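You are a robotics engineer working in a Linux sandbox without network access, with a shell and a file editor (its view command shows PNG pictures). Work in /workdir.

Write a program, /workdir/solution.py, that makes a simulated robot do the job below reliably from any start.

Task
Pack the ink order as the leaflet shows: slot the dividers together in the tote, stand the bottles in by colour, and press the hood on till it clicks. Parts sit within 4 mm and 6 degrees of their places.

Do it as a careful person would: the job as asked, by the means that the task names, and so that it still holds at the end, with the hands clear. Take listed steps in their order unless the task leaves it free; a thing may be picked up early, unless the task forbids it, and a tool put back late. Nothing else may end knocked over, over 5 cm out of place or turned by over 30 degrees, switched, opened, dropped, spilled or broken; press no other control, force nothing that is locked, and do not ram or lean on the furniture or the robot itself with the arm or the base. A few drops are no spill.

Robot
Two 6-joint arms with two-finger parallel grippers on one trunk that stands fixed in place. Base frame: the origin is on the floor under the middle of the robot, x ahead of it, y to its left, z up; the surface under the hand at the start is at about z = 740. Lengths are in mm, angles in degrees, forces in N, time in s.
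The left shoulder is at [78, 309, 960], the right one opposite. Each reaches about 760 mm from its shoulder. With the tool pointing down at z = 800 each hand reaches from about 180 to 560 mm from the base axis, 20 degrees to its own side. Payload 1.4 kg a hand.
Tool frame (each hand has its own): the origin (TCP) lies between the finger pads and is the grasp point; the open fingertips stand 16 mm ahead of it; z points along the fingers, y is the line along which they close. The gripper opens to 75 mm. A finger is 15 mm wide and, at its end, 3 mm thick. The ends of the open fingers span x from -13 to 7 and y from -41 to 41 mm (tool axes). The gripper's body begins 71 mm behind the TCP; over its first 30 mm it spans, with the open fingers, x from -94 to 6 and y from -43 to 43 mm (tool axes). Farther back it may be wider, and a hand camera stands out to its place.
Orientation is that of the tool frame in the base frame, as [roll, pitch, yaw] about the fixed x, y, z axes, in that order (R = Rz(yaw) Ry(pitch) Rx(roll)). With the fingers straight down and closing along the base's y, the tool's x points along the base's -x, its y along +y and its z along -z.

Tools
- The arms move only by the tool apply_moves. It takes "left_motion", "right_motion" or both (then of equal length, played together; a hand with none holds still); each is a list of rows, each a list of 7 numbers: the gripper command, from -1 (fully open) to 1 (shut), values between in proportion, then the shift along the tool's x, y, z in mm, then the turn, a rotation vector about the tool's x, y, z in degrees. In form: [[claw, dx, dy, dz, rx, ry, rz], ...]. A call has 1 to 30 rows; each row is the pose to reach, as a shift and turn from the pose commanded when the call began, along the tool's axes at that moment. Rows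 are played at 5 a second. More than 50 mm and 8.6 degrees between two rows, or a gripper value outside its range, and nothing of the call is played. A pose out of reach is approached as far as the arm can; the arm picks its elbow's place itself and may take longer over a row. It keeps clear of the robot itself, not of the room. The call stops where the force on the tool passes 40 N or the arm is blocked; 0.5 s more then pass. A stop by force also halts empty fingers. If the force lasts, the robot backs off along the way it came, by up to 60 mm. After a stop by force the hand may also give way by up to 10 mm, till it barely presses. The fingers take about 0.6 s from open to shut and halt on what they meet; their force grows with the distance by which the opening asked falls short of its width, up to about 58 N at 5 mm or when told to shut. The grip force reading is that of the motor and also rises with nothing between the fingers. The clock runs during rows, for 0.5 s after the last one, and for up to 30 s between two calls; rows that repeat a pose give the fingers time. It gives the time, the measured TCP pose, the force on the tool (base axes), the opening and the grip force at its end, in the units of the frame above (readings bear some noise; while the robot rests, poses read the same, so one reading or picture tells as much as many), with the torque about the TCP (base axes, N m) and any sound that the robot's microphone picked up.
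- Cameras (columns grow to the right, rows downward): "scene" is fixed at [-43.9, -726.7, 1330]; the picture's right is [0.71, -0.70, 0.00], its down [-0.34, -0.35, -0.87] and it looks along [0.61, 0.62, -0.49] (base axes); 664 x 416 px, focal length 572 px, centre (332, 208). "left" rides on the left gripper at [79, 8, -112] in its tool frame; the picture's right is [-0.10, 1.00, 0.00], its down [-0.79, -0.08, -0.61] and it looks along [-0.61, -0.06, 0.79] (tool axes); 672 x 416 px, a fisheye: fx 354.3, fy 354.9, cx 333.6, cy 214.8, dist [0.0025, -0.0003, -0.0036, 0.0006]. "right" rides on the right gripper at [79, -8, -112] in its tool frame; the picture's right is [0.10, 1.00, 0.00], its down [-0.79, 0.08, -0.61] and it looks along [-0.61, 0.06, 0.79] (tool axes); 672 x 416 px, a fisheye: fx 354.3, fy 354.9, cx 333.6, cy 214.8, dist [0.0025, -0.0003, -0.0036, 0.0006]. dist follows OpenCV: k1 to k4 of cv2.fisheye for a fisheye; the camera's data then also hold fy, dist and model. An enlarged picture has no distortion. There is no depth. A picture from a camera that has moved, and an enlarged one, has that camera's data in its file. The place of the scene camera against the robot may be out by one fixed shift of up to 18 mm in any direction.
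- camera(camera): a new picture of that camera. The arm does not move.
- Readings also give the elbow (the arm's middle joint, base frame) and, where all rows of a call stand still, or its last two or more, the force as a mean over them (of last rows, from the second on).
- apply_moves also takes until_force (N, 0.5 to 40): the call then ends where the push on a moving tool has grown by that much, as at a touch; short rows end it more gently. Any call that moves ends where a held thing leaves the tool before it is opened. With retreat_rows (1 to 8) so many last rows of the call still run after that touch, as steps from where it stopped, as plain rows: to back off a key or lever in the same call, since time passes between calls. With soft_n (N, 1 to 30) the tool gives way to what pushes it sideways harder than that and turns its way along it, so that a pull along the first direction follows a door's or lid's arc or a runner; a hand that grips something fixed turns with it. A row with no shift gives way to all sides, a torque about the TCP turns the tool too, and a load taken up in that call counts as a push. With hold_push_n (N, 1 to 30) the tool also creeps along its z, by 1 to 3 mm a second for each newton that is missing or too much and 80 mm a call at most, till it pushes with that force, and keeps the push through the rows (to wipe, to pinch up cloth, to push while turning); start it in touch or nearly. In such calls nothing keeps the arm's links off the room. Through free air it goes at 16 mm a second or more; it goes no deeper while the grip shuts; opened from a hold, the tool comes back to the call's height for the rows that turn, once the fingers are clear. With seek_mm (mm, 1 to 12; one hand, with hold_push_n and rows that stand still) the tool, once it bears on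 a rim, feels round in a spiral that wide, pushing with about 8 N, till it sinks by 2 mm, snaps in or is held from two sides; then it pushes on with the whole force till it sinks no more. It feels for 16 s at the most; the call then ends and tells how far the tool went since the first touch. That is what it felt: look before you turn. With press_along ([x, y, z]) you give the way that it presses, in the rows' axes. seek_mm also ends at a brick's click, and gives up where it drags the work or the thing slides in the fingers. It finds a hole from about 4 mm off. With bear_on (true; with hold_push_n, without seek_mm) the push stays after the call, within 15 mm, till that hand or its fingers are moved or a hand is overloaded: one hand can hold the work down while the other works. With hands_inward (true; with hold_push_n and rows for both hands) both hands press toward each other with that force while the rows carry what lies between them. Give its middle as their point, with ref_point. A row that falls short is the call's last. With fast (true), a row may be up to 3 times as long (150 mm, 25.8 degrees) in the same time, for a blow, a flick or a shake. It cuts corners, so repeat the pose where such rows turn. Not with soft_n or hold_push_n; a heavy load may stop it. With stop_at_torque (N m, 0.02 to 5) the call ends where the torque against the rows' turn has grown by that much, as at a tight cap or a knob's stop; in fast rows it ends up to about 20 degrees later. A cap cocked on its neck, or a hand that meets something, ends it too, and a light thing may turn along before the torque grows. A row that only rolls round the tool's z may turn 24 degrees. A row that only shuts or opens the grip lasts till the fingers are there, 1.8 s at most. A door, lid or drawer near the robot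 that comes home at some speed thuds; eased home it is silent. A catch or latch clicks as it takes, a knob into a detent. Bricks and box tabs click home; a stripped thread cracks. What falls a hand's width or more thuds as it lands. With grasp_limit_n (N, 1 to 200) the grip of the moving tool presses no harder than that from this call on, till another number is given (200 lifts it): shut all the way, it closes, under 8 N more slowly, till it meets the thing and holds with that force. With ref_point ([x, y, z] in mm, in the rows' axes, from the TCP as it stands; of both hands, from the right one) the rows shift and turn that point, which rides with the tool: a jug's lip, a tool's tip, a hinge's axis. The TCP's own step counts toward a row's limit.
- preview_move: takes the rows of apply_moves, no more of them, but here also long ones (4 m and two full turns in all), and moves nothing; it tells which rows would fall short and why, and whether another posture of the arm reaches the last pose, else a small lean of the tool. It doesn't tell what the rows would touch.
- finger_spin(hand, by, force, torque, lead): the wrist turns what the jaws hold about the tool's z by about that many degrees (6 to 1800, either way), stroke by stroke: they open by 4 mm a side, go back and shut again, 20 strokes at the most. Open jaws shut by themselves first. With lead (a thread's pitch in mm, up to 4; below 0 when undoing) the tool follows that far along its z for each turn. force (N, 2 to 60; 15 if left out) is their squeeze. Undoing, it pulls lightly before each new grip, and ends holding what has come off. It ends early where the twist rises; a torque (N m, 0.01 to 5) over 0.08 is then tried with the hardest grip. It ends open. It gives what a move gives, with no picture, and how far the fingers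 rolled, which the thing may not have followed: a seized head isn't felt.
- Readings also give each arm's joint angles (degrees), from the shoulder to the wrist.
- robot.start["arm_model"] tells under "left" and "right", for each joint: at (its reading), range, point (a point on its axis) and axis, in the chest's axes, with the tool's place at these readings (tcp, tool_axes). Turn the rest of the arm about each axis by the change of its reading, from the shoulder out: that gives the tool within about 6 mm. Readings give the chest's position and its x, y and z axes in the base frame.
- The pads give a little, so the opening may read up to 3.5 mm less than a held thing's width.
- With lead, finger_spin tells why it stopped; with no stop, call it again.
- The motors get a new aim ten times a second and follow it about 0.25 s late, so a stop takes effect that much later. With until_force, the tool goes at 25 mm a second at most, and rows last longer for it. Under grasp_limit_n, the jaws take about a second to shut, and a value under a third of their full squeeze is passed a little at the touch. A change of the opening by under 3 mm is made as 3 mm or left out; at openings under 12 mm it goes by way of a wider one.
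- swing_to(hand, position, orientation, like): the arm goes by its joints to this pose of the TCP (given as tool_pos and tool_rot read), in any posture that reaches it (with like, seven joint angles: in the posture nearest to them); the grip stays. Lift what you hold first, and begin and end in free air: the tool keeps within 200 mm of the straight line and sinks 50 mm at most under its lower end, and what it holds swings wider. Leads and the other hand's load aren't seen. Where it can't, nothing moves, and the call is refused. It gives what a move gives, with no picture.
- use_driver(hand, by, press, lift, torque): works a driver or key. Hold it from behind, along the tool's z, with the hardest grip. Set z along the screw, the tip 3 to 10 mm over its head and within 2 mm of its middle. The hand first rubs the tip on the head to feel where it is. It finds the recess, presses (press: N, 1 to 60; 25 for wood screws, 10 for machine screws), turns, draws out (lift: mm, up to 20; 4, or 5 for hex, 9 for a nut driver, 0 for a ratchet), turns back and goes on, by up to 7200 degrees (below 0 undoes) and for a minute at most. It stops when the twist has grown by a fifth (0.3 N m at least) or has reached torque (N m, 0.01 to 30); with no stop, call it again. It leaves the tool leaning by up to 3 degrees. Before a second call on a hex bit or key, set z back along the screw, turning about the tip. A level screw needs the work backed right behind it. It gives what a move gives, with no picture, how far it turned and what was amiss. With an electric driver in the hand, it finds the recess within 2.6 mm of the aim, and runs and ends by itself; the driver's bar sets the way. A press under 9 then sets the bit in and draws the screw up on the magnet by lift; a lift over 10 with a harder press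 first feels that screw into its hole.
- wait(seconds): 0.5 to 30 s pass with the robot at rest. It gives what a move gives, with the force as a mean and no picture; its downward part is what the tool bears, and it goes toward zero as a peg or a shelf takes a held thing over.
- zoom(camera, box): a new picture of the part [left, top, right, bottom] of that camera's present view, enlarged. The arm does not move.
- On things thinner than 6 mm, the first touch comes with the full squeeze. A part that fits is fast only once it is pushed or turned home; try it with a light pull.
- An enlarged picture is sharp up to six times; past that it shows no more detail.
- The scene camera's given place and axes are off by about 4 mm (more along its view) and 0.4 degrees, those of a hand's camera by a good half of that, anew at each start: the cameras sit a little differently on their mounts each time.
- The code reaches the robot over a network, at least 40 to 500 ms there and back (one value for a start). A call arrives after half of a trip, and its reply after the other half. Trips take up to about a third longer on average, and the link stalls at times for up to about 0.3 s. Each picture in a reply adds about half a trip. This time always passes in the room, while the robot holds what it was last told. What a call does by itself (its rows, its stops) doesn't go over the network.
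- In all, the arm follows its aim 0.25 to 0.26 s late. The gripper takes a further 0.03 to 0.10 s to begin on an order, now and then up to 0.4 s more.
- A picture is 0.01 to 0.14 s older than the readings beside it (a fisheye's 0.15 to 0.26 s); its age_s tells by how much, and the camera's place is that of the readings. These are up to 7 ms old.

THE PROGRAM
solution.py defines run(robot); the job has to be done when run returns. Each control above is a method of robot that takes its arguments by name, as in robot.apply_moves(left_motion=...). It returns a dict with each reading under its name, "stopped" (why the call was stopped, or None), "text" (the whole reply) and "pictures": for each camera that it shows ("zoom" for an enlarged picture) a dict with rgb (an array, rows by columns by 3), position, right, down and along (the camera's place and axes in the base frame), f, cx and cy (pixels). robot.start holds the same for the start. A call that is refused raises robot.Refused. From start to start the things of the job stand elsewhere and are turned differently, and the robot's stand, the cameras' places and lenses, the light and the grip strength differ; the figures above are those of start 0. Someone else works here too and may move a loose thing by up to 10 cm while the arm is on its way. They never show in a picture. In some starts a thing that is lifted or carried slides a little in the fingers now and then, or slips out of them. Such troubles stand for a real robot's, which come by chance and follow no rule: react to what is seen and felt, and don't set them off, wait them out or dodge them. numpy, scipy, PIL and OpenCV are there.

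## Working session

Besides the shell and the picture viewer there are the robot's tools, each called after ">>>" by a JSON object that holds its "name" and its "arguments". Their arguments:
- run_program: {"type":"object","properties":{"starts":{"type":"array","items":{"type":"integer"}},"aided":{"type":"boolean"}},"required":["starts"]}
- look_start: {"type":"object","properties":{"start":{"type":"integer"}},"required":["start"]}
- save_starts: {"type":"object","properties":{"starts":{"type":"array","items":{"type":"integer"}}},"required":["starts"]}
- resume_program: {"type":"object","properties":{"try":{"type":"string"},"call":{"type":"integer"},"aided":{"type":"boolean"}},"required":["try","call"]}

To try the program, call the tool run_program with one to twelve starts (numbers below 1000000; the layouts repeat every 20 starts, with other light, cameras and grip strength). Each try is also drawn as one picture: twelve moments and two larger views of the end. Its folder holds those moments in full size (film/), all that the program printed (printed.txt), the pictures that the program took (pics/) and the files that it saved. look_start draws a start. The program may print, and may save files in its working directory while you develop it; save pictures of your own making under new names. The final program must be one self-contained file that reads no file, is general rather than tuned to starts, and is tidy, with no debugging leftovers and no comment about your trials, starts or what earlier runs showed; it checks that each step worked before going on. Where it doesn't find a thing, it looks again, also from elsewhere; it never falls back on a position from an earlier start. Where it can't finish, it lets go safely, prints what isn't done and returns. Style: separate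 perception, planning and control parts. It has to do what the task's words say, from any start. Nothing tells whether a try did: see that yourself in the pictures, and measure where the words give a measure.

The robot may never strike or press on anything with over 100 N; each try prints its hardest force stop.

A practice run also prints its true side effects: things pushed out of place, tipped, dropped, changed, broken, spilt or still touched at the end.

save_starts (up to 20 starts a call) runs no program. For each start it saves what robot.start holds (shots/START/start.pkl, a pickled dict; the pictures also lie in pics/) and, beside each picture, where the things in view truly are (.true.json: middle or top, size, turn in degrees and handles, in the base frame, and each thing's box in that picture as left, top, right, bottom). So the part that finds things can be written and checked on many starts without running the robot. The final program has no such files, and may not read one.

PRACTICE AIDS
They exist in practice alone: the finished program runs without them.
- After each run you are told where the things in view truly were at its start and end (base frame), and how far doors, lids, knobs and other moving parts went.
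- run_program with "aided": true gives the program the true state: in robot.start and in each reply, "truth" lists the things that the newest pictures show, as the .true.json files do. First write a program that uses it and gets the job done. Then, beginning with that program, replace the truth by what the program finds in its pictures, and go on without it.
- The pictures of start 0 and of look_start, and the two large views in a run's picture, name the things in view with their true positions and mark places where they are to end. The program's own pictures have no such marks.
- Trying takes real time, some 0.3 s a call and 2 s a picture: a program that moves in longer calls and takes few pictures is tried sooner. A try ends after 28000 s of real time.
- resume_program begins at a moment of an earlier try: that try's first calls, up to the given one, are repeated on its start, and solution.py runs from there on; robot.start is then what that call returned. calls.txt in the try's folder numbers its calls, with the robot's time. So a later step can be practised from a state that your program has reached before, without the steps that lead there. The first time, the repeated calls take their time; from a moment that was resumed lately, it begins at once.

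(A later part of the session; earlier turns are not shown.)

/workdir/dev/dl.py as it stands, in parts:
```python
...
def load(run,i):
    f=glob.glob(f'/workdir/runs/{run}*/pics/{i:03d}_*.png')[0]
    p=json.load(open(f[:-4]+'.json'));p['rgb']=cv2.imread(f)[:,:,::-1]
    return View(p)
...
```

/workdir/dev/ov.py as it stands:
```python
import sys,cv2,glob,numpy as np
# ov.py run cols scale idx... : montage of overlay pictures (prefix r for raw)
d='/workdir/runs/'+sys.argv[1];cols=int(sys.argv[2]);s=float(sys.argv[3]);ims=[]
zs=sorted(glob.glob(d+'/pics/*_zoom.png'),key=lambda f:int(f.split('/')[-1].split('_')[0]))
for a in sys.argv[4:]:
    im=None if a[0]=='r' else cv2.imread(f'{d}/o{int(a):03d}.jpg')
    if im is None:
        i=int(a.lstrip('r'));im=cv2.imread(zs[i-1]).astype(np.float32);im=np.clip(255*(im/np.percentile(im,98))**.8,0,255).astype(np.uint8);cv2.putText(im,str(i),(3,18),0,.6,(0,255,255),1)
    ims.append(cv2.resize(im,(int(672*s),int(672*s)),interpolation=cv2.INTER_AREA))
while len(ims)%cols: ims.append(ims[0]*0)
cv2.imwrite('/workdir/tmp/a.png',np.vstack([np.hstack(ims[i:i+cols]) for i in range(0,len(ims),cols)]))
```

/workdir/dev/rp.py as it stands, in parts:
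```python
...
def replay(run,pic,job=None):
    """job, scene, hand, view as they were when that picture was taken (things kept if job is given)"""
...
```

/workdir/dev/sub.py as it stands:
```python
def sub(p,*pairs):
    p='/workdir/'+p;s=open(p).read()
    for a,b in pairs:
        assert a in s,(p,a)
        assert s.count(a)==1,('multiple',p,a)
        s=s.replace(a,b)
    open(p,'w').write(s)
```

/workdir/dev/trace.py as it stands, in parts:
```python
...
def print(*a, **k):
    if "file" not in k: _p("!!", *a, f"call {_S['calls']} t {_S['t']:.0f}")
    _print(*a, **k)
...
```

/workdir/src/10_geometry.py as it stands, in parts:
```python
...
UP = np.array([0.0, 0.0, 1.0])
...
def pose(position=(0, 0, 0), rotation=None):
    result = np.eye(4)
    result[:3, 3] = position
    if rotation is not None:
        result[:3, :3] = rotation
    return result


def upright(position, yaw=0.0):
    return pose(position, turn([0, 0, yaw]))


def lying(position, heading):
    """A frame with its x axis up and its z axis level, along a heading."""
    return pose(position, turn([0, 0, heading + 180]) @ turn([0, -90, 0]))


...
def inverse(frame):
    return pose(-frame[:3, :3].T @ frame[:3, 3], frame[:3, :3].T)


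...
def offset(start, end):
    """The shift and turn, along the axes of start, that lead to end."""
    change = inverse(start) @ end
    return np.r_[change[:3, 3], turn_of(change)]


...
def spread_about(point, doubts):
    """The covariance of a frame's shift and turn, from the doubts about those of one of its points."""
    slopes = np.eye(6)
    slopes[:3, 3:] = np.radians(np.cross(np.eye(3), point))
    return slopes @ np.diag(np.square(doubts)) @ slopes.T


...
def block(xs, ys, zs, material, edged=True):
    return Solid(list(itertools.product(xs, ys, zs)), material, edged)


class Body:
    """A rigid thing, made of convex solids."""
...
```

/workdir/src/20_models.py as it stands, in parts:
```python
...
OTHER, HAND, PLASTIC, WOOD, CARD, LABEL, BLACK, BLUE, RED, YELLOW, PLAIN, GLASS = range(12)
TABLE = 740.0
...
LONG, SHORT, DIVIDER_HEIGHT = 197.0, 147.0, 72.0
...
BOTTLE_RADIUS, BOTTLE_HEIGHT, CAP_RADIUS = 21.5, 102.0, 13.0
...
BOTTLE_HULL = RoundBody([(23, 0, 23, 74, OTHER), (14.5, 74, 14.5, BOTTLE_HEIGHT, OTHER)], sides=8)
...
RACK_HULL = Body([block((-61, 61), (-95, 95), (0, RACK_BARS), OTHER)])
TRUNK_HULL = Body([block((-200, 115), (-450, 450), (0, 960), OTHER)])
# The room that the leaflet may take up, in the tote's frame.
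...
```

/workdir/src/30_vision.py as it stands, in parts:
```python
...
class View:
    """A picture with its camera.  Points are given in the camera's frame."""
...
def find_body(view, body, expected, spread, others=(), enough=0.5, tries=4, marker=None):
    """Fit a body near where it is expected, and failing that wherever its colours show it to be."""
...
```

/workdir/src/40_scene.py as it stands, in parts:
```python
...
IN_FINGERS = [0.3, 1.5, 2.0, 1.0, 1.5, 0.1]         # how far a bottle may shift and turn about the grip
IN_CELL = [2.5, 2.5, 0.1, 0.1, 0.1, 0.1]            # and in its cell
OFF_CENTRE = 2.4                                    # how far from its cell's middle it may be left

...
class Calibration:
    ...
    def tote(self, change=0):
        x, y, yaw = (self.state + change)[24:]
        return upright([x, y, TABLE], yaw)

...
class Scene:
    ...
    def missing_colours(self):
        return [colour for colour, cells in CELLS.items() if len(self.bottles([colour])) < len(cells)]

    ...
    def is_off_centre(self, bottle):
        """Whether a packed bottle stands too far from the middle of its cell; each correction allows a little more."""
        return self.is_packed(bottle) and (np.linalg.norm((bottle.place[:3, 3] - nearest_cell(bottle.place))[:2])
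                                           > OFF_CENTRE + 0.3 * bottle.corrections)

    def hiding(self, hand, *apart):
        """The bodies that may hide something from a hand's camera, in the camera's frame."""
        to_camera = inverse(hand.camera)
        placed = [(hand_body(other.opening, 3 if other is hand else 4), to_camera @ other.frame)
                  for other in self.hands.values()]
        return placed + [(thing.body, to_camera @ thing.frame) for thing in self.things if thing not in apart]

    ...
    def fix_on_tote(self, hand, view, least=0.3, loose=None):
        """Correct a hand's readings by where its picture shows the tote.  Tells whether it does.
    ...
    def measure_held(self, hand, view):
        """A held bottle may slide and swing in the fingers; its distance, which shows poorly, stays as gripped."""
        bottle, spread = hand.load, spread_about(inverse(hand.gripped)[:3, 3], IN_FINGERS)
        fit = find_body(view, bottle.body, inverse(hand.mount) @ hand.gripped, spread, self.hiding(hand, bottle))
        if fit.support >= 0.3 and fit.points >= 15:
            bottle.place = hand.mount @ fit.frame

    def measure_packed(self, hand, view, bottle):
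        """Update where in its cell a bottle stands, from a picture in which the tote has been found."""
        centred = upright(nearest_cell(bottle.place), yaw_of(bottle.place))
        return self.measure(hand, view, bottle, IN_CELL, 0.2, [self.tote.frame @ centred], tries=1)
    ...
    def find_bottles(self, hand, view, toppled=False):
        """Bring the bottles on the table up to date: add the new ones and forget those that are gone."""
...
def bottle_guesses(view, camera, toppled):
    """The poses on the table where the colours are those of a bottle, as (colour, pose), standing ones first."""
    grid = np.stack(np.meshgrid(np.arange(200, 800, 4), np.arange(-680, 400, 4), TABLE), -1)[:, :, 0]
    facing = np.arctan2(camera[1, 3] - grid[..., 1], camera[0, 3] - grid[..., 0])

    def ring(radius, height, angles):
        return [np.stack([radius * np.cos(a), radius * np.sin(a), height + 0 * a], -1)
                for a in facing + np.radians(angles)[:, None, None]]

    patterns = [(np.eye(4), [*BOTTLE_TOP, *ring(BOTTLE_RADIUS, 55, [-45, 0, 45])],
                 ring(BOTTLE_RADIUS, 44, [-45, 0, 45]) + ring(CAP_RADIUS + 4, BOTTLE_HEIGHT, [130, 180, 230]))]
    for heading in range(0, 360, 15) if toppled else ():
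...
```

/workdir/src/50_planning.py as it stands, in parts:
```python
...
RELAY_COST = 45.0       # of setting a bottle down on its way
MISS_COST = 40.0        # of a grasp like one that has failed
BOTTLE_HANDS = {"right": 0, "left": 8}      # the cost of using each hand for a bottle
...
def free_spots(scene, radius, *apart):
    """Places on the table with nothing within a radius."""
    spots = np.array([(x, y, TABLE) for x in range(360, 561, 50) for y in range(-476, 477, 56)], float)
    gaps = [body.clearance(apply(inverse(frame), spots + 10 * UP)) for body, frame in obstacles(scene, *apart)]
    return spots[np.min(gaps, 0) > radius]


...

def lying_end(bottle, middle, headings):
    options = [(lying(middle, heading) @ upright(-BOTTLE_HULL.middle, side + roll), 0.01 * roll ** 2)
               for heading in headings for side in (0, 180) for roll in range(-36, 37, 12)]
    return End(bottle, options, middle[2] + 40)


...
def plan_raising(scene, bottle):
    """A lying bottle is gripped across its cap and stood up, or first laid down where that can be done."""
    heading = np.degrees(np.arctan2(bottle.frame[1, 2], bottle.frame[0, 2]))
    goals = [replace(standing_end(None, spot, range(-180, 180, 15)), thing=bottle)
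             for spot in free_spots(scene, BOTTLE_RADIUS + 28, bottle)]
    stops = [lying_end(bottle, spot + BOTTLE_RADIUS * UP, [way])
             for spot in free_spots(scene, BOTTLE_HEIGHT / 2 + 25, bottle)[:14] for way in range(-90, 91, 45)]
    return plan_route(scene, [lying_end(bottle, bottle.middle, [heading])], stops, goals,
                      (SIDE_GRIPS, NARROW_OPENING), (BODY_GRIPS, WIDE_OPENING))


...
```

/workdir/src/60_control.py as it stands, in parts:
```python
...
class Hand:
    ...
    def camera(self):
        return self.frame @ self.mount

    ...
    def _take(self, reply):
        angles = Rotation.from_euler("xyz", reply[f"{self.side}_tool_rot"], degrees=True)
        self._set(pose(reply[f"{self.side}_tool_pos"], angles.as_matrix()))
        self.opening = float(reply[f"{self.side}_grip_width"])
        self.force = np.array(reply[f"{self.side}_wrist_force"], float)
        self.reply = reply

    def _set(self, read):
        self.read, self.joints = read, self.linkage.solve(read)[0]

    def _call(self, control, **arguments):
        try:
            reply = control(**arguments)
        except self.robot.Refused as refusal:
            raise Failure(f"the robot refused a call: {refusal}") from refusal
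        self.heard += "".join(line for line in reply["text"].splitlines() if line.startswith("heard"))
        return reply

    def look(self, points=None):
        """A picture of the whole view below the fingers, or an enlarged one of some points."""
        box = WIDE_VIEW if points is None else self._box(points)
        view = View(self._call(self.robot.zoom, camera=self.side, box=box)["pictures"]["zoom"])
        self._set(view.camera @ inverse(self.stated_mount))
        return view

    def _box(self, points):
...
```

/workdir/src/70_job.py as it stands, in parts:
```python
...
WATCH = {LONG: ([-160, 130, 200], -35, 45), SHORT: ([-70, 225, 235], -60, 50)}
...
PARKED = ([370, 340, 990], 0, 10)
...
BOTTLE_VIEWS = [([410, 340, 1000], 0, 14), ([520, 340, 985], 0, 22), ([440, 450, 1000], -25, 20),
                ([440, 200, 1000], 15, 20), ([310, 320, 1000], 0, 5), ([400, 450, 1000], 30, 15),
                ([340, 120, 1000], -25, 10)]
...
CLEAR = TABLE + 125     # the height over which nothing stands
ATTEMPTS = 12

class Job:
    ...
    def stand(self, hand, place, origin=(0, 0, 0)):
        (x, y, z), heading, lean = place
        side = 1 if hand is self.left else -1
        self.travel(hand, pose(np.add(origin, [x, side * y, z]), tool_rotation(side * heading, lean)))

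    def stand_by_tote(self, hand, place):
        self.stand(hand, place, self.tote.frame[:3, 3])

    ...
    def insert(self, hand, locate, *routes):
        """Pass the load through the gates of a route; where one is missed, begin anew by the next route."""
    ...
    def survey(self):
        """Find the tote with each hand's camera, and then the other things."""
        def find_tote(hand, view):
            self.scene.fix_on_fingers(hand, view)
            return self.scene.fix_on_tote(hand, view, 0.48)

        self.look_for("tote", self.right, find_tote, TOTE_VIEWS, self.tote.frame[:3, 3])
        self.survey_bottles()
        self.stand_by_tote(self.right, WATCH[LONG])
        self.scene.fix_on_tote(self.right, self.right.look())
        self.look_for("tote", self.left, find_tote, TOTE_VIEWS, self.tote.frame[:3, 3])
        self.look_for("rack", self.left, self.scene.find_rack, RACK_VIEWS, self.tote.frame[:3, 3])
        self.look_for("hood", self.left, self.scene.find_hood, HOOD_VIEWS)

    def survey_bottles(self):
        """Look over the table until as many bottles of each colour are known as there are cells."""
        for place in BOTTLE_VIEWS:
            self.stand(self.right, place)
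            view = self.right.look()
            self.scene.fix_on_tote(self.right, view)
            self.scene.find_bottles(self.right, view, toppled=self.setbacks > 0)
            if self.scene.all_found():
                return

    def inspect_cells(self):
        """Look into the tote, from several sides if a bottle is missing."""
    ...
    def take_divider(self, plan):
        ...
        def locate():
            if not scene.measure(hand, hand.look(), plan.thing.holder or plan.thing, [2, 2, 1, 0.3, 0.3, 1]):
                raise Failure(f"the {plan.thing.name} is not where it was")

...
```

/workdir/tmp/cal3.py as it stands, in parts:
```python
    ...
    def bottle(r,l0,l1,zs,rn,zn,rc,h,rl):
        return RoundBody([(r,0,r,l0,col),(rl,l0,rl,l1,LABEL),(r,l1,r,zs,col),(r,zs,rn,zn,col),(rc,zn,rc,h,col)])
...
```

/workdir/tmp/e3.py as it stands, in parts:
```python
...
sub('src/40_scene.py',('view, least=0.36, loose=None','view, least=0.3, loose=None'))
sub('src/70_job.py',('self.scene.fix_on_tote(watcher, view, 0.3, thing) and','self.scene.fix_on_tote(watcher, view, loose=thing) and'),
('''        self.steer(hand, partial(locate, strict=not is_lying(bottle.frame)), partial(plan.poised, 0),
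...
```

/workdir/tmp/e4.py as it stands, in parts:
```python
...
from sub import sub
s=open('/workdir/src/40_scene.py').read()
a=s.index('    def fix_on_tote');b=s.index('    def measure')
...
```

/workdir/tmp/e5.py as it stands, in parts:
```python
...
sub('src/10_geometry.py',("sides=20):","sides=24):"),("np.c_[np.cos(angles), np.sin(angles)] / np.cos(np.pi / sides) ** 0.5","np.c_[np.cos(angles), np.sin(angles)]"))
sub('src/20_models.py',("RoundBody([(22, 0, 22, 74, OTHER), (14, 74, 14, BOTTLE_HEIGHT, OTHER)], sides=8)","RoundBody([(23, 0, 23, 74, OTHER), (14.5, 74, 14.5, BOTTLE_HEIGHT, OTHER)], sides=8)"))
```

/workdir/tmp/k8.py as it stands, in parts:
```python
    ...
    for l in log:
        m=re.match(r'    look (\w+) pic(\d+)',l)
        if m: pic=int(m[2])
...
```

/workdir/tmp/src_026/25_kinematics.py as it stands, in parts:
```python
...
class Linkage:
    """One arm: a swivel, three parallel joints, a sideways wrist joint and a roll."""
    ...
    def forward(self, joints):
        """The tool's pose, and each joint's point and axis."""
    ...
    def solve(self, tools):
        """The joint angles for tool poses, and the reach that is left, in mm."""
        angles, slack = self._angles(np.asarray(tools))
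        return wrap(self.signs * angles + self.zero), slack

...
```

```bash
cd /workdir; cat > tmp/t5.py <<'E'
import pickle,glob,numpy as np
np.set_printoptions(precision=2,suppress=True,linewidth=200)
for d in sorted(glob.glob('/workdir/runs/030_start*')):
    ev=pickle.load(open(d+'/ev.pkl','rb'))
    for side in('left','right'):
        D=[];A=[];last=None
        for e in ev:
            if e[1]!=side: continue
            if e[0]=='play': last=e
            elif e[0]=='look' and last is not None:
                D.append(e[3]-last[5]); ja=np.array(last[6]); A.append(last[5]-np.delete(ja,2)); last=None
        D=np.array(D);A=np.array(A)
        print(d[-3:],side[0],len(D),'look-reply',np.median(D,0),'sd',D.std(0),'reply-angles',np.median(A,0),'sd',A.std(0))
E
python tmp/t5.py
```

```text
101 l 81 look-reply [-0.05  0.07 -0.05  0.05 -0.01 -0.09] sd [0.04 0.07 0.12 0.09 0.05 0.04] reply-angles [ 0.03  0.05 -0.08  0.03  0.02  0.02] sd [0.04 0.06 0.1  0.08 0.05 0.05]
101 r 341 look-reply [-0.09  0.33 -0.35  0.02 -0.07 -0.02] sd [0.06 0.12 0.22 0.13 0.05 0.06] reply-angles [-0.04  0.02 -0.05  0.03 -0.01 -0.03] sd [0.03 0.06 0.11 0.09 0.05 0.04]
103 l 30 look-reply [ 0.02  0.    0.01 -0.06  0.    0.  ] sd [0.04 0.06 0.09 0.08 0.04 0.05] reply-angles [-0.05  0.04 -0.01  0.   -0.02 -0.01] sd [0.03 0.06 0.08 0.08 0.05 0.04]
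103 r 218 look-reply [-0.02  0.3  -0.5   0.14  0.05 -0.03] sd [0.05 0.13 0.26 0.16 0.05 0.07] reply-angles [ 0.01  0.04 -0.06  0.02  0.    0.  ] sd [0.03 0.06 0.1  0.08 0.05 0.04]
105 l 29 look-reply [ 0.01  0.02  0.04 -0.03  0.01 -0.06] sd [0.04 0.12 0.2  0.14 0.05 0.05] reply-angles [ 0.01 -0.01  0.07 -0.05 -0.01  0.  ] sd [0.04 0.05 0.08 0.07 0.05 0.05]
105 r 342 look-reply [-0.04 -0.17  0.31 -0.23  0.02  0.05] sd [0.04 0.18 0.33 0.2  0.05 0.04] reply-angles [ 0.01 -0.01  0.03 -0.03 -0.01  0.01] sd [0.03 0.06 0.11 0.09 0.05 0.04]
106 l 51 look-reply [-0.    0.1   0.1  -0.27 -0.06 -0.01] sd [0.03 0.14 0.16 0.1  0.05 0.04] reply-angles [-0.02  0.06 -0.11  0.07 -0.01 -0.  ] sd [0.04 0.05 0.08 0.08 0.05 0.05]
106 r 259 look-reply [-0.09  0.11  0.03 -0.17  0.03 -0.12] sd [0.07 0.13 0.22 0.14 0.05 0.07] reply-angles [-0.02  0.07 -0.15  0.08 -0.   -0.01] sd [0.04 0.06 0.12 0.09 0.05 0.05]
108 l 37 look-reply [ 0.05 -0.01 -0.04  0.07  0.08  0.05] sd [0.03 0.05 0.09 0.09 0.05 0.04] reply-angles [-0.01 -0.03  0.01  0.02 -0.01 -0.01] sd [0.03 0.05 0.06 0.06 0.04 0.04]
108 r 238 look-reply [-0.02  0.02 -0.13  0.12 -0.07 -0.04] sd [0.04 0.11 0.2  0.12 0.05 0.05] reply-angles [ 0.02 -0.02  0.02  0.02  0.01  0.  ] sd [0.03 0.06 0.1  0.09 0.05 0.04]
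110 l 70 look-reply [-0.12  0.01  0.04 -0.16  0.06 -0.15] sd [0.11 0.07 0.11 0.12 0.05 0.12] reply-angles [ 0.   -0.    0.02 -0.01 -0.02  0.01] sd [0.04 0.05 0.08 0.07 0.05 0.04]
110 r 240 look-reply [-0.01  0.29 -0.27 -0.02 -0.   -0.07] sd [0.07 0.16 0.29 0.17 0.05 0.08] reply-angles [ 0.01 -0.   -0.01  0.    0.    0.01] sd [0.04 0.05 0.07 0.07 0.05 0.04]
111 l 29 look-reply [-0.05  0.   -0.01  0.02 -0.02 -0.05] sd [0.04 0.13 0.21 0.1  0.06 0.04] reply-angles [ 0.04  0.    0.01 -0.01  0.02  0.01] sd [0.04 0.05 0.09 0.09 0.05 0.05]
111 r 189 look-reply [-0.03  0.04 -0.03  0.01 -0.05 -0.04] sd [0.04 0.15 0.27 0.12 0.06 0.04] reply-angles [-0.03 -0.    0.04 -0.05 -0.   -0.02] sd [0.04 0.06 0.11 0.08 0.05 0.04]
112 l 36 look-reply [ 0.02 -0.06  0.05  0.06  0.02  0.07] sd [0.03 0.08 0.15 0.12 0.06 0.03] reply-angles [-0.01  0.01  0.02 -0.01  0.01 -0.01] sd [0.04 0.05 0.08 0.08 0.05 0.05]
112 r 378 look-reply [ 0.08  0.06 -0.24  0.21  0.11  0.07] sd [0.08 0.11 0.21 0.16 0.09 0.06] reply-angles [ 0.01  0.03 -0.03  0.02  0.01 -0.  ] sd [0.03 0.05 0.09 0.08 0.05 0.04]
113 l 27 look-reply [ 0.01 -0.05  0.08 -0.05 -0.05  0.05] sd [0.05 0.09 0.11 0.1  0.07 0.05] reply-angles [-0.02 -0.06  0.02  0.03  0.01 -0.  ] sd [0.04 0.06 0.09 0.09 0.05 0.05]
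113 r 238 look-reply [ 0.06  0.04 -0.16  0.1   0.01 -0.01] sd [0.11 0.16 0.28 0.17 0.07 0.1 ] reply-angles [ 0.01 -0.03 -0.04  0.06  0.01  0.02] sd [0.03 0.05 0.09 0.08 0.05 0.04]
114 l 72 look-reply [-0.02 -0.05  0.05 -0.06 -0.07  0.  ] sd [0.04 0.06 0.11 0.08 0.06 0.05] reply-angles [ 0.02  0.04 -0.06  0.02  0.01 -0.01] sd [0.04 0.05 0.08 0.07 0.06 0.05]
114 r 220 look-reply [-0.02  0.33 -0.74  0.4  -0.02  0.06] sd [0.04 0.2  0.38 0.17 0.05 0.05] reply-angles [-0.02  0.02 -0.04  0.   -0.01 -0.01] sd [0.03 0.06 0.1  0.08 0.05 0.04]
117 l 32 look-reply [-0.01 -0.04  0.11 -0.07  0.02  0.  ] sd [0.03 0.09 0.16 0.09 0.05 0.05] reply-angles [ 0.01  0.01  0.02 -0.01  0.01 -0.01] sd [0.04 0.05 0.08 0.07 0.05 0.04]
117 r 219 look-reply [-0.06  0.18 -0.2  -0.02 -0.04  0.  ] sd [0.04 0.14 0.26 0.15 0.05 0.04] reply-angles [-0.    0.01 -0.02  0.03  0.   -0.  ] sd [0.03 0.05 0.09 0.08 0.05 0.04]
119 l 56 look-reply [ 0.03 -0.16  0.13  0.02 -0.    0.02] sd [0.04 0.08 0.16 0.12 0.05 0.04] reply-angles [-0.02 -0.04  0.07 -0.01 -0.01 -0.02] sd [0.03 0.05 0.1  0.08 0.05 0.05]
119 r 288 look-reply [ 0.07  0.03 -0.26  0.19  0.06  0.03] sd [0.08 0.12 0.21 0.14 0.06 0.08] reply-angles [ 0.01 -0.01  0.03 -0.02  0.01  0.01] sd [0.03 0.05 0.09 0.08 0.05 0.04]
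```

```bash
cd /workdir; export OMP_NUM_THREADS=1; cat > tmp/t6.py <<'E'
import sys; sys.path.insert(0,'dev')
from rp import *
for d in sorted(glob.glob('/workdir/runs/030_start*')):
    ev=pickle.load(open(d+'/ev.pkl','rb')); snaps,start,pics=pickle.load(open(d+'/snap.pkl','rb'))
    for side in('right',):
        L=Linkage(start,side);D=[];B=[];last=None
        for e in ev:
            if e[1]!=side: continue
            if e[0]=='play': last=e
            elif e[0]=='look' and last is not None:
                a,b=L.forward(last[5])[0],L.forward(e[3])[0]
                D.append(offset(a,b)); B.append(b[:3,3]-a[:3,3]); last=None
        D=np.array(D);B=np.array(B)
        print(d[-3:],side[0],len(D),'tool',np.median(D,0),'sd',D.std(0),'base',np.median(B,0),B.std(0),'first3',D[:3].mean(0)[:3])
print({k:(v if k!='rgb' else 0) for k,v in pics['right'].items()}); print(start['right_tool_pos'],start['right_tool_rot'])
print(open(sorted(glob.glob(d+'/pics/*_zoom.json'))[5]).read())
E
python tmp/t6.py
```

```text
101 r 341 tool [-0.09 -0.54  1.42 -0.02  0.01  0.04] sd [0.25 0.55 0.37 0.04 0.04 0.03] base [ 1.2  -0.09 -0.97] [0.42 0.34 0.22] first3 [-0.09 -0.2   0.68]
103 r 218 tool [-0.87 -0.25  0.85  0.08 -0.05 -0.01] sd [0.36 0.5  0.29 0.04 0.04 0.03] base [ 1.28  0.13 -0.13] [0.47 0.36 0.21] first3 [-0.62 -0.26  0.56]
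105 r 342 tool [ 0.23 -0.27 -0.31  0.08 -0.08  0.08] sd [0.44 0.3  0.39 0.05 0.05 0.03] base [-0.01 -0.52  0.09] [0.36 0.31 0.23] first3 [ 0.05 -0.21 -0.13]
106 r 259 tool [ 0.24 -1.05  0.71  0.08 -0.05 -0.05] sd [0.37 0.67 0.34 0.04 0.04 0.03] base [ 0.87 -0.69 -0.73] [0.34 0.44 0.24] first3 [-0.14 -0.46  0.59]
108 r 238 tool [-0.39  0.09 -0.15 -0.07  0.03 -0.02] sd [0.37 0.36 0.24 0.04 0.03 0.03] base [0.18 0.01 0.38] [0.5  0.28 0.22] first3 [-0.08 -0.16 -0.13]
110 r 240 tool [-0.4  -0.26  1.04 -0.   -0.   -0.06] sd [0.27 0.62 0.36 0.04 0.04 0.04] base [ 1.04  0.35 -0.64] [0.35 0.32 0.2 ] first3 [-0.59  0.16  0.76]
111 r 189 tool [ 0.1   0.02  0.22 -0.05  0.05  0.  ] sd [0.58 0.36 0.38 0.05 0.04 0.04] base [ 0.04 -0.19 -0.19] [0.6  0.32 0.3 ] first3 [ 0.02 -0.07  0.33]
112 r 378 tool [-0.59  0.45 -0.07  0.07  0.05  0.02] sd [0.26 0.44 0.23 0.05 0.04 0.04] base [0.09 0.53 0.43] [0.29 0.52 0.29] first3 [-0.06  0.06 -0.02]
113 r 238 tool [-0.7   0.53 -0.09 -0.03  0.   -0.06] sd [0.39 0.69 0.26 0.04 0.04 0.04] base [0.21 0.58 0.42] [0.75 0.74 0.35] first3 [-0.4   0.19 -0.  ]
114 r 220 tool [-1.36 -0.22  0.26 -0.01 -0.    0.07] sd [0.41 0.34 0.29 0.05 0.05 0.03] base [1.07 0.56 0.67] [0.36 0.51 0.23] first3 [-0.49  0.01 -0.3 ]
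117 r 219 tool [-0.5  -0.48  0.63  0.01 -0.05  0.05] sd [0.41 0.4  0.4  0.04 0.04 0.03] base [ 0.95 -0.13 -0.21] [0.39 0.21 0.19] first3 [-0.72  0.02  0.49]
119 r 288 tool [-1.23  0.53 -0.27  0.02 -0.04 -0.03] sd [0.37 0.55 0.25 0.04 0.03 0.03] base [0.24 0.81 0.97] [0.31 0.71 0.4 ] first3 [-0.34  0.11 -0.22]
{'position': array([ 152.3, -504.4, 1084. ]), 'right': array([-0.09,  1.  , -0.01]), 'down': array([0.79, 0.08, 0.61]), 'along': array([ 0.61,  0.05, -0.79]), 'f': 354.3, 'cx': 333.6, 'cy': 214.8, 'fy': 354.9, 'dist': array([ 0., -0., -0.,  0.]), 'model': 'fisheye', 'age_s': 0.195, 'rgb': 0}
[233.3, -497.7, 970.8] [-179.7, 0.1, 179.8]
{"position": [417.1, 217.0, 1063.0], "right": [0.2019, 0.9771, 0.0666], "down": [0.5377, -0.1673, 0.8264], "along": [0.8186, -0.131, -0.5592], "f": 301.0, "cx": 333.0, "cy": 542.4, "age_s": 0.193}
```

```bash
cd /workdir; export OMP_NUM_THREADS=1; sed -n '/^def fit_body/,$p' src/30_vision.py; grep -n "look right" runs/030_start101/log.txt | awk -F: '$1>1030 && $1<1075'; python dev/ov.py 030_start112 2 1 241 249
```

```text
def fit_body(view, body, expected, spread, others=(), reach=8.0, start=None, spacing=4.0):
    """Fit one body to the picture's edges, among other bodies that may hide it.

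    spread is the covariance of the expected pose's shift and turn along the body's
    axes.  reach is how far its outline may be from the picture's, in mm.
    """
    prior = np.linalg.inv(spread)
    frame = expected if start is None else start
    while True:
        edges = EdgeSet(view, [(body, frame), *others], 0, reach, spacing)
        if len(edges.points) < 8:
            return Fit(frame, 0.0, len(edges.points), spread)
        for blur in reach * np.array([0.5, 0.35, 0.25, 0.18, 0.12, 0.12]):
            information, wish = edges.equations(edges.moved(frame), edges.slopes(frame), blur)
            frame = nudge(frame, np.linalg.solve(information + prior, wish + prior @ offset(frame, expected)))
        if reach < 2.0:
            return Fit(frame, float(edges.support(edges.moved(frame)).mean()), len(edges.points),
                       np.linalg.inv(information + prior))
        reach /= 2.5


def fits_around(view, body, expected, spread, others, centre):
    """Fits from the few best poses that many random guesses about a centre slide to."""
    edges = EdgeSet(view, [(body, centre), *others], 0, 18.0, 5.0)
    if len(edges.points) < 8:
        return []
    prior, slopes, home = np.linalg.inv(spread), edges.slopes(centre), offset(centre, expected)
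    sizes = np.geomspace(0.25, 1.6, 60)[:, None]
    steps = sizes * np.random.default_rng(0).multivariate_normal(np.zeros(6), spread, len(sizes))
    for blur in (3.5, 2.8, 2.2, 1.7, 1.3, 1.0, 1.0):
        information, wish = edges.equations(steps @ slopes, slopes, blur)
        steps += np.linalg.solve(information + prior, (wish + (home - steps) @ prior)[..., None])[..., 0]
    scores = edges.support(steps @ slopes, 1.0).sum(1) - 0.5 * np.sum((steps - home) @ prior * (steps - home), 1)
    chosen = []
    for step in steps[np.argsort(-scores)]:
        if all(np.abs((step - other) @ slopes / edges.scale).max() > 3 for other in chosen):
            chosen.append(step)
    return [fit_body(view, body, expected, spread, others, 4.0, nudge(centre, step)) for step in chosen[:3]]


def colour_probes(view, body, frame, others, step):
    """Points on the body with their materials, and points beside it, where these must be absent."""
    corners = view.project(apply(frame, body.corners))
    pitch = step * view.focal[0] / np.linalg.norm(apply(frame, body.middle))
    low = np.maximum(corners.min(0) - 4 * pitch, 0)
    high = np.minimum(corners.max(0) + 4 * pitch, view.size)
    nothing = np.zeros((0, 3)), np.zeros(0, int), np.zeros(0)
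    if np.any(high - low < 4 * pitch):
        return nothing
    grid = np.stack(np.meshgrid(*(np.arange(a, b, pitch) for a, b in zip(low, high))), -1)
    rays = view.rays(grid.reshape(-1, 2))
    depth, material, _, owner = trace([(body, frame), *others], rays)
    inside = (owner == 0).reshape(grid.shape[:2])
    if not inside.any():
        return nothing
    away, nearest = distance_transform_edt(~inside, return_indices=True)
    nearest = np.ravel_multi_index(nearest, inside.shape).ravel()
    keep = (away.ravel() < 3.1) & (owner <= 0)
    keep &= np.isin(material[nearest], list(HUES))
    points = apply(inverse(frame), rays * depth[nearest, None])
    return points[keep], material[nearest][keep], np.where(owner == 0, 1.0, -0.7)[keep]


def search_body(view, body, expected, spread, others=(), step=9.0, seed=0):
    """A rough pose from the colours alone: rounds of random guesses, each about the last one's best."""
    random = np.random.default_rng(seed)
    prior, cloud, mean = np.linalg.inv(spread), spread, np.zeros(6)
    for blur in (12, 9, 7, 5, 4, 3, 3, 2, 2, 2):
        frame = nudge(expected, mean)
        points, materials, weights = colour_probes(view, body, frame, others, step)
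        if len(points) < 10:
            break
        steps = random.multivariate_normal(mean, cloud, 240)
        turns = Rotation.from_rotvec(steps[:, 3:], degrees=True).as_matrix()
        pixels = view.project(apply(expected, points @ turns.transpose(0, 2, 1) + steps[:, None, :3]))
        score = -0.002 * np.sum(steps @ prior * steps, 1)
        for material in np.unique(materials):
            mine = materials == material
            share = weights[mine] / np.sqrt(mine.sum() * len(mine))
            score += view.likeness_at(pixels[:, mine], material, blur) @ share
        best = steps[np.argsort(-score)[:24]]
        cloud = 0.3 * cloud + 0.7 * (best - mean).T @ (best - mean) / len(best)
        mean = best.mean(0)
    return nudge(expected, mean)


def find_body(view, body, expected, spread, others=(), enough=0.5, tries=4, marker=None):
    """Fit a body near where it is expected, and failing that wherever its colours show it to be."""
    near = best = fit_body(view, body, expected, spread, others)
    marker, fits = marker or body, []
    for seed in range(tries):
        if seed == 0:
            fits = fits_around(view, body, expected, spread, others, expected)
        elif best.support < enough or best.points < 30:
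            start = search_body(view, marker, expected, spread, others, min(9, marker.radius / 10), seed)
            fits = [fit_body(view, body, expected, spread, others, start=start),
                    *fits_around(view, body, expected, spread / 4, others, start)]
        best = max([best, *fits], key=lambda found: found.worth)
    return best if best.worth > 1.08 * near.worth else near
1031:    look right pic161 f301
1037:    look right pic162 f301
1043:    look right pic163 f301
1049:    look right pic164 f301
1055:    look right pic165 f301
1061:    look right pic166 f301
1067:    look right pic167 f301
1073:    look right pic168 f301
```

View /workdir/tmp/a.png

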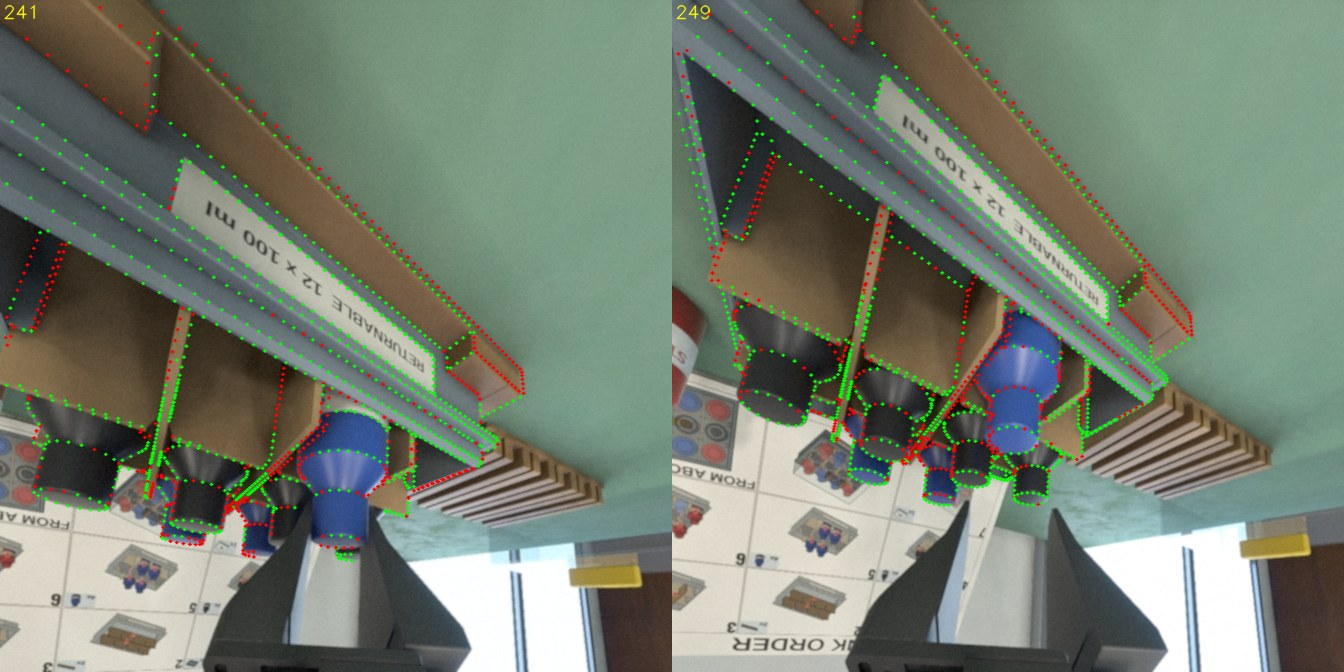

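```bash
cd /workdir; export OMP_NUM_THREADS=1; python - <<'E'
import sys; sys.path.insert(0,'dev')
from sub import sub
sub('src/60_control.py',
('''        view = View(self._call(self.robot.zoom, camera=self.side, box=box)["pictures"]["zoom"])
        self._set(view.camera @ inverse(self.stated_mount))
        return view
''','''        return View(self._call(self.robot.zoom, camera=self.side, box=box)["pictures"]["zoom"])
'''),
('''        self._set(pose(reply[f"{self.side}_tool_pos"], angles.as_matrix()))
''','''        self.read = pose(reply[f"{self.side}_tool_pos"], angles.as_matrix())
        self.joints = self.linkage.solve(self.read)[0]
'''),
('''    def _set(self, read):
        self.read, self.joints = read, self.linkage.solve(read)[0]

''',''))
sub('src/20_models.py',
('''TRUNK_HULL = Body([block((-200, 115), (-450, 450), (0, 960), OTHER)])''',
 '''TRUNK_HULL = Body([block((-200, 160), (-405, 405), (0, 852), OTHER), block((-200, 90), (-405, 405), (0, 960), OTHER)])'''))
sub('src/50_planning.py',
('MISS_COST = 40.0        # of a grasp like one that has failed','MISS_COST = 150.0       # of a grasp like one that has failed'),
('''    stops = [lying_end(bottle, spot + BOTTLE_RADIUS * UP, [way])
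             for spot in free_spots(scene, BOTTLE_HEIGHT / 2 + 25, bottle)[:14] for way in range(-90, 91, 45)]
''','''    spots = sorted(free_spots(scene, BOTTLE_HEIGHT / 2 + 25, bottle), key=lambda spot: np.linalg.norm(spot - bottle.middle))
    stops = [lying_end(bottle, spot + BOTTLE_RADIUS * UP, way, 3 * rank)
             for rank, spot in enumerate(spots[:14]) for way in range(-90, 91, 45)]
'''),
('''def lying_end(bottle, middle, headings):
    options = [(lying(middle, heading) @ upright(-BOTTLE_HULL.middle, side + roll), 0.01 * roll ** 2)
               for heading in headings for side in (0, 180) for roll in range(-36, 37, 12)]
''','''def lying_end(bottle, middle, heading, cost=0.0):
    options = [(lying(middle, heading) @ upright(-BOTTLE_HULL.middle, side + roll), cost + 0.01 * roll ** 2)
               for side in (0, 180) for roll in range(-36, 37, 12)]
'''),
('[lying_end(bottle, bottle.middle, [heading])]','[lying_end(bottle, bottle.middle, heading)]'))
sub('src/40_scene.py',
('OFF_CENTRE = 2.4 ','OFF_CENTRE = 2.7 '),
('OFF_CENTRE + 0.3 * bottle.corrections','OFF_CENTRE + 0.35 * bottle.corrections'),
('''    grid = np.stack(np.meshgrid(np.arange(200, 800, 4), np.arange(-680, 400, 4), TABLE), -1)[:, :, 0]
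''','''    across = np.arange(-540, 540, 4) + np.copysign(140, camera[1, 3])
    grid = np.stack(np.meshgrid(np.arange(200, 800, 4), across, TABLE), -1)[:, :, 0]
'''),
('''        bottle, spread = hand.load, spread_about(inverse(hand.gripped)[:3, 3], IN_FINGERS)
        fit = find_body(view, bottle.body, inverse(hand.mount) @ hand.gripped, spread, self.hiding(hand, bottle))
        if fit.support >= 0.3 and fit.points >= 15:
            bottle.place = hand.mount @ fit.frame
''','''        bottle, spread = hand.load, spread_about(inverse(hand.gripped)[:3, 3], IN_FINGERS)
        fit = max((find_body(view, bottle.body, inverse(hand.mount) @ hand.gripped @ pose(-slide * UP), spread,
                             self.hiding(hand, bottle), tries=1) for slide in (0, 5, 10)), key=lambda found: found.worth)
        if fit.support >= 0.25 and fit.points >= 15:
            bottle.place = hand.mount @ fit.frame
        if fit.support >= 0.5 and fit.points >= 15:
            hand.gripped = hand.gripped @ pose(offset(hand.gripped, bottle.place)[2] * UP)
'''))
sub('src/70_job.py',
('ATTEMPTS = 12','ATTEMPTS = 20'),
('[2, 2, 1, 0.3, 0.3, 1]):','[2, 2, 1, 0.3, 0.3, 1], 0.3):'),
('''        self.survey_bottles()
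        self.stand_by_tote(self.right, WATCH[LONG])''','''        self.survey_bottles(self.right)
        self.stand_by_tote(self.right, WATCH[LONG])'''),
('''    def survey_bottles(self):
        """Look over the table until as many bottles of each colour are known as there are cells."""
        for place in BOTTLE_VIEWS:
            self.stand(self.right, place)
            view = self.right.look()
            self.scene.fix_on_tote(self.right, view)
            self.scene.find_bottles(self.right, view, toppled=self.setbacks > 0)
''','''    def survey_bottles(self, hand):
        """Look over a hand's side of the table until as many bottles of each colour are known as there are cells."""
        for place in BOTTLE_VIEWS:
            self.stand(hand, place)
            view = hand.look()
            self.scene.fix_on_tote(hand, view)
            self.scene.find_bottles(hand, view, toppled=self.setbacks > 0)
'''),
('''        self.survey_bottles()
        if self.setbacks:
            self.inspect_cells()
''','''        self.survey_bottles(self.right)
        if self.setbacks:
            self.inspect_cells()
        if self.setbacks and colour in self.scene.missing_colours():
            self.stand(self.right, PARKED)
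            self.survey_bottles(self.left)
'''))
E
grep -n "def offset" -A6 src/10_geometry.py; grep -n "class Fit" -A14 src/30_vision.py; grep -n "view.camera\|\.camera =" src/*.py
cat > tmp/t7.py <<'E'
import sys,re; sys.path.insert(0,'dev')
from rp import *
def case(run,first,pics):
    job,sc,hand,view=replay(run,first); g=hand.load.place.copy()
    for p in pics:
        job,sc,hand,view=replay(run,p); hand.gripped=g0=g; old=hand.load.place.copy()
        sc.fix_on_tote(hand,view); t=time.time()
        sc.measure_held(hand,view); g=hand.gripped
        print(run,p,'place',offset(g0,hand.load.place),'anchor',offset(g0,g)[2].round(1),'height',(inverse(sc.tote.frame)@hand.load.frame)[2,3].round(1)-7.6,round(time.time()-t,1))
L=open('runs/030_start101/log.txt').read(); i=L.index('== set_bottle call 353'); p=int(re.search(r'pic(\d+)',L[i:]).group(1))
case('030_start101',p,range(p,p+24,4))
case('030_start105',88,[88,89,101,102,103,104,105,106,110,150,201,202])
case('030_start112',241,range(241,249,2))
E
python tmp/t7.py
```

```text
62:def offset(start, end):
63-    """The shift and turn, along the axes of start, that lead to end."""
64-    change = inverse(start) @ end
65-    return np.r_[change[:3, 3], turn_of(change)]
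66-
67-
68-def shifted(frame, shift):
182:class Fit:
183-    frame: np.ndarray      # the body's pose in the camera's frame
184-    support: float         # the mean merit of the edges under its outline, 0 to 1
185-    points: int
186-    doubt: np.ndarray      # the covariance of its shift and turn
187-
188-    @property
189-    def worth(self):
190-        return self.support * min(self.points, 60)
191-
192-
193-def fit_body(view, body, expected, spread, others=(), reach=8.0, start=None, spacing=4.0):
194-    """Fit one body to the picture's edges, among other bodies that may hide it.
195-
196-    spread is the covariance of the expected pose's shift and turn along the body's
src/30_vision.py:39:        self.camera = pose(picture["position"], axes)
030_start101 158 place [0. 0. 0. 0. 0. 0.] anchor 0.0 height 6.9 0.2
030_start101 162 place [0. 0. 0. 0. 0. 0.] anchor 0.0 height 8.1 0.1
030_start101 166 place [0. 0. 0. 0. 0. 0.] anchor 0.0 height 7.0 0.2
030_start101 170 place [0. 0. 0. 0. 0. 0.] anchor 0.0 height 6.9 0.2
030_start101 174 place [0. 0. 0. 0. 0. 0.] anchor 0.0 height 7.200000000000001 0.2
030_start101 178 place [0. 0. 0. 0. 0. 0.] anchor 0.0 height 7.9 0.2
030_start105 88 place [ 0.83  0.78 -4.74  0.64 -0.46  0.  ] anchor -4.7 height 109.0 0.2
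030_start105 89 place [ 0.66  0.57  0.01  0.51 -0.36 -0.  ] anchor 0.0 height 75.2 0.3
030_start105 101 place [ 0.59  0.51  0.02  0.45 -0.3  -0.  ] anchor 0.0 height 69.9 0.2
030_start105 102 place [-0.48 -0.4   0.1   0.1   0.31  0.  ] anchor 0.1 height 10.200000000000001 0.2
030_start105 103 place [-1.43  0.97 -3.08  0.77  0.75 -0.  ] anchor -3.1 height 6.200000000000001 0.2
030_start105 104 place [-0.66  1.11 -0.14  0.8   0.41 -0.  ] anchor -0.1 height 4.800000000000001 0.2
030_start105 105 place [ 0.39  0.58  0.1   0.59 -0.2  -0.  ] anchor 0.1 height 1.5999999999999996 0.2
030_start105 106 place [-0.45 -0.47 -0.13 -0.03  0.31  0.  ] anchor -0.1 height 1.5 0.2
030_start105 110 place [ 0.85  0.87  0.13  0.63 -0.44 -0.  ] anchor 0.1 height 1.5 0.2
030_start105 150 place [-0.56  0.72 -0.02  0.55  0.35 -0.  ] anchor -0.0 height 1.200000000000001 0.1
030_start105 201 place [-0.63  0.2   0.09  0.32  0.35  0.  ] anchor 0.1 height 1.4000000000000004 0.2
030_start105 202 place [-0.08  0.71 -0.09  0.61 -0.03  0.  ] anchor -0.1 height 13.000000000000002 0.2
030_start112 241 place [ 2.42  1.58 -0.01  0.17 -1.4  -0.  ] anchor 0.0 height 6.800000000000001 0.2
030_start112 243 place [ 1.98  1.52  0.04  0.03 -1.16  0.  ] anchor 0.0 height 4.200000000000001 0.2
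030_start112 245 place [ 2.13  1.54  0.03  0.08 -1.26 -0.  ] anchor 0.0 height 4.1 0.2
030_start112 247 place [ 2.1   1.44  0.05  0.05 -1.23  0.  ] anchor 0.0 height 4.700000000000001 0.1
```

```bash
cd /workdir && ls && wc -l src/*.py && cat mk.sh && awk 'length>120{print FILENAME": "FNR}' src/*.py
```

```text
dev
mk.sh
pics
runs
shots
solution.py
src
start0
tmp
   263 src/10_geometry.py
   154 src/20_models.py
    63 src/25_kinematics.py
   291 src/30_vision.py
   369 src/40_scene.py
   372 src/50_planning.py
   210 src/60_control.py
   586 src/70_job.py
  2308 total
#!/bin/bash
# mk.sh [extra dev files]: build solution.py
cd /workdir && cat src/[0-9]*.py "$@" > solution.py && python -c "import ast;ast.parse(open('solution.py').read())" && wc -l solution.py
src/30_vision.py: 173
src/40_scene.py: 247
src/50_planning.py: 272
src/60_control.py: 155
```

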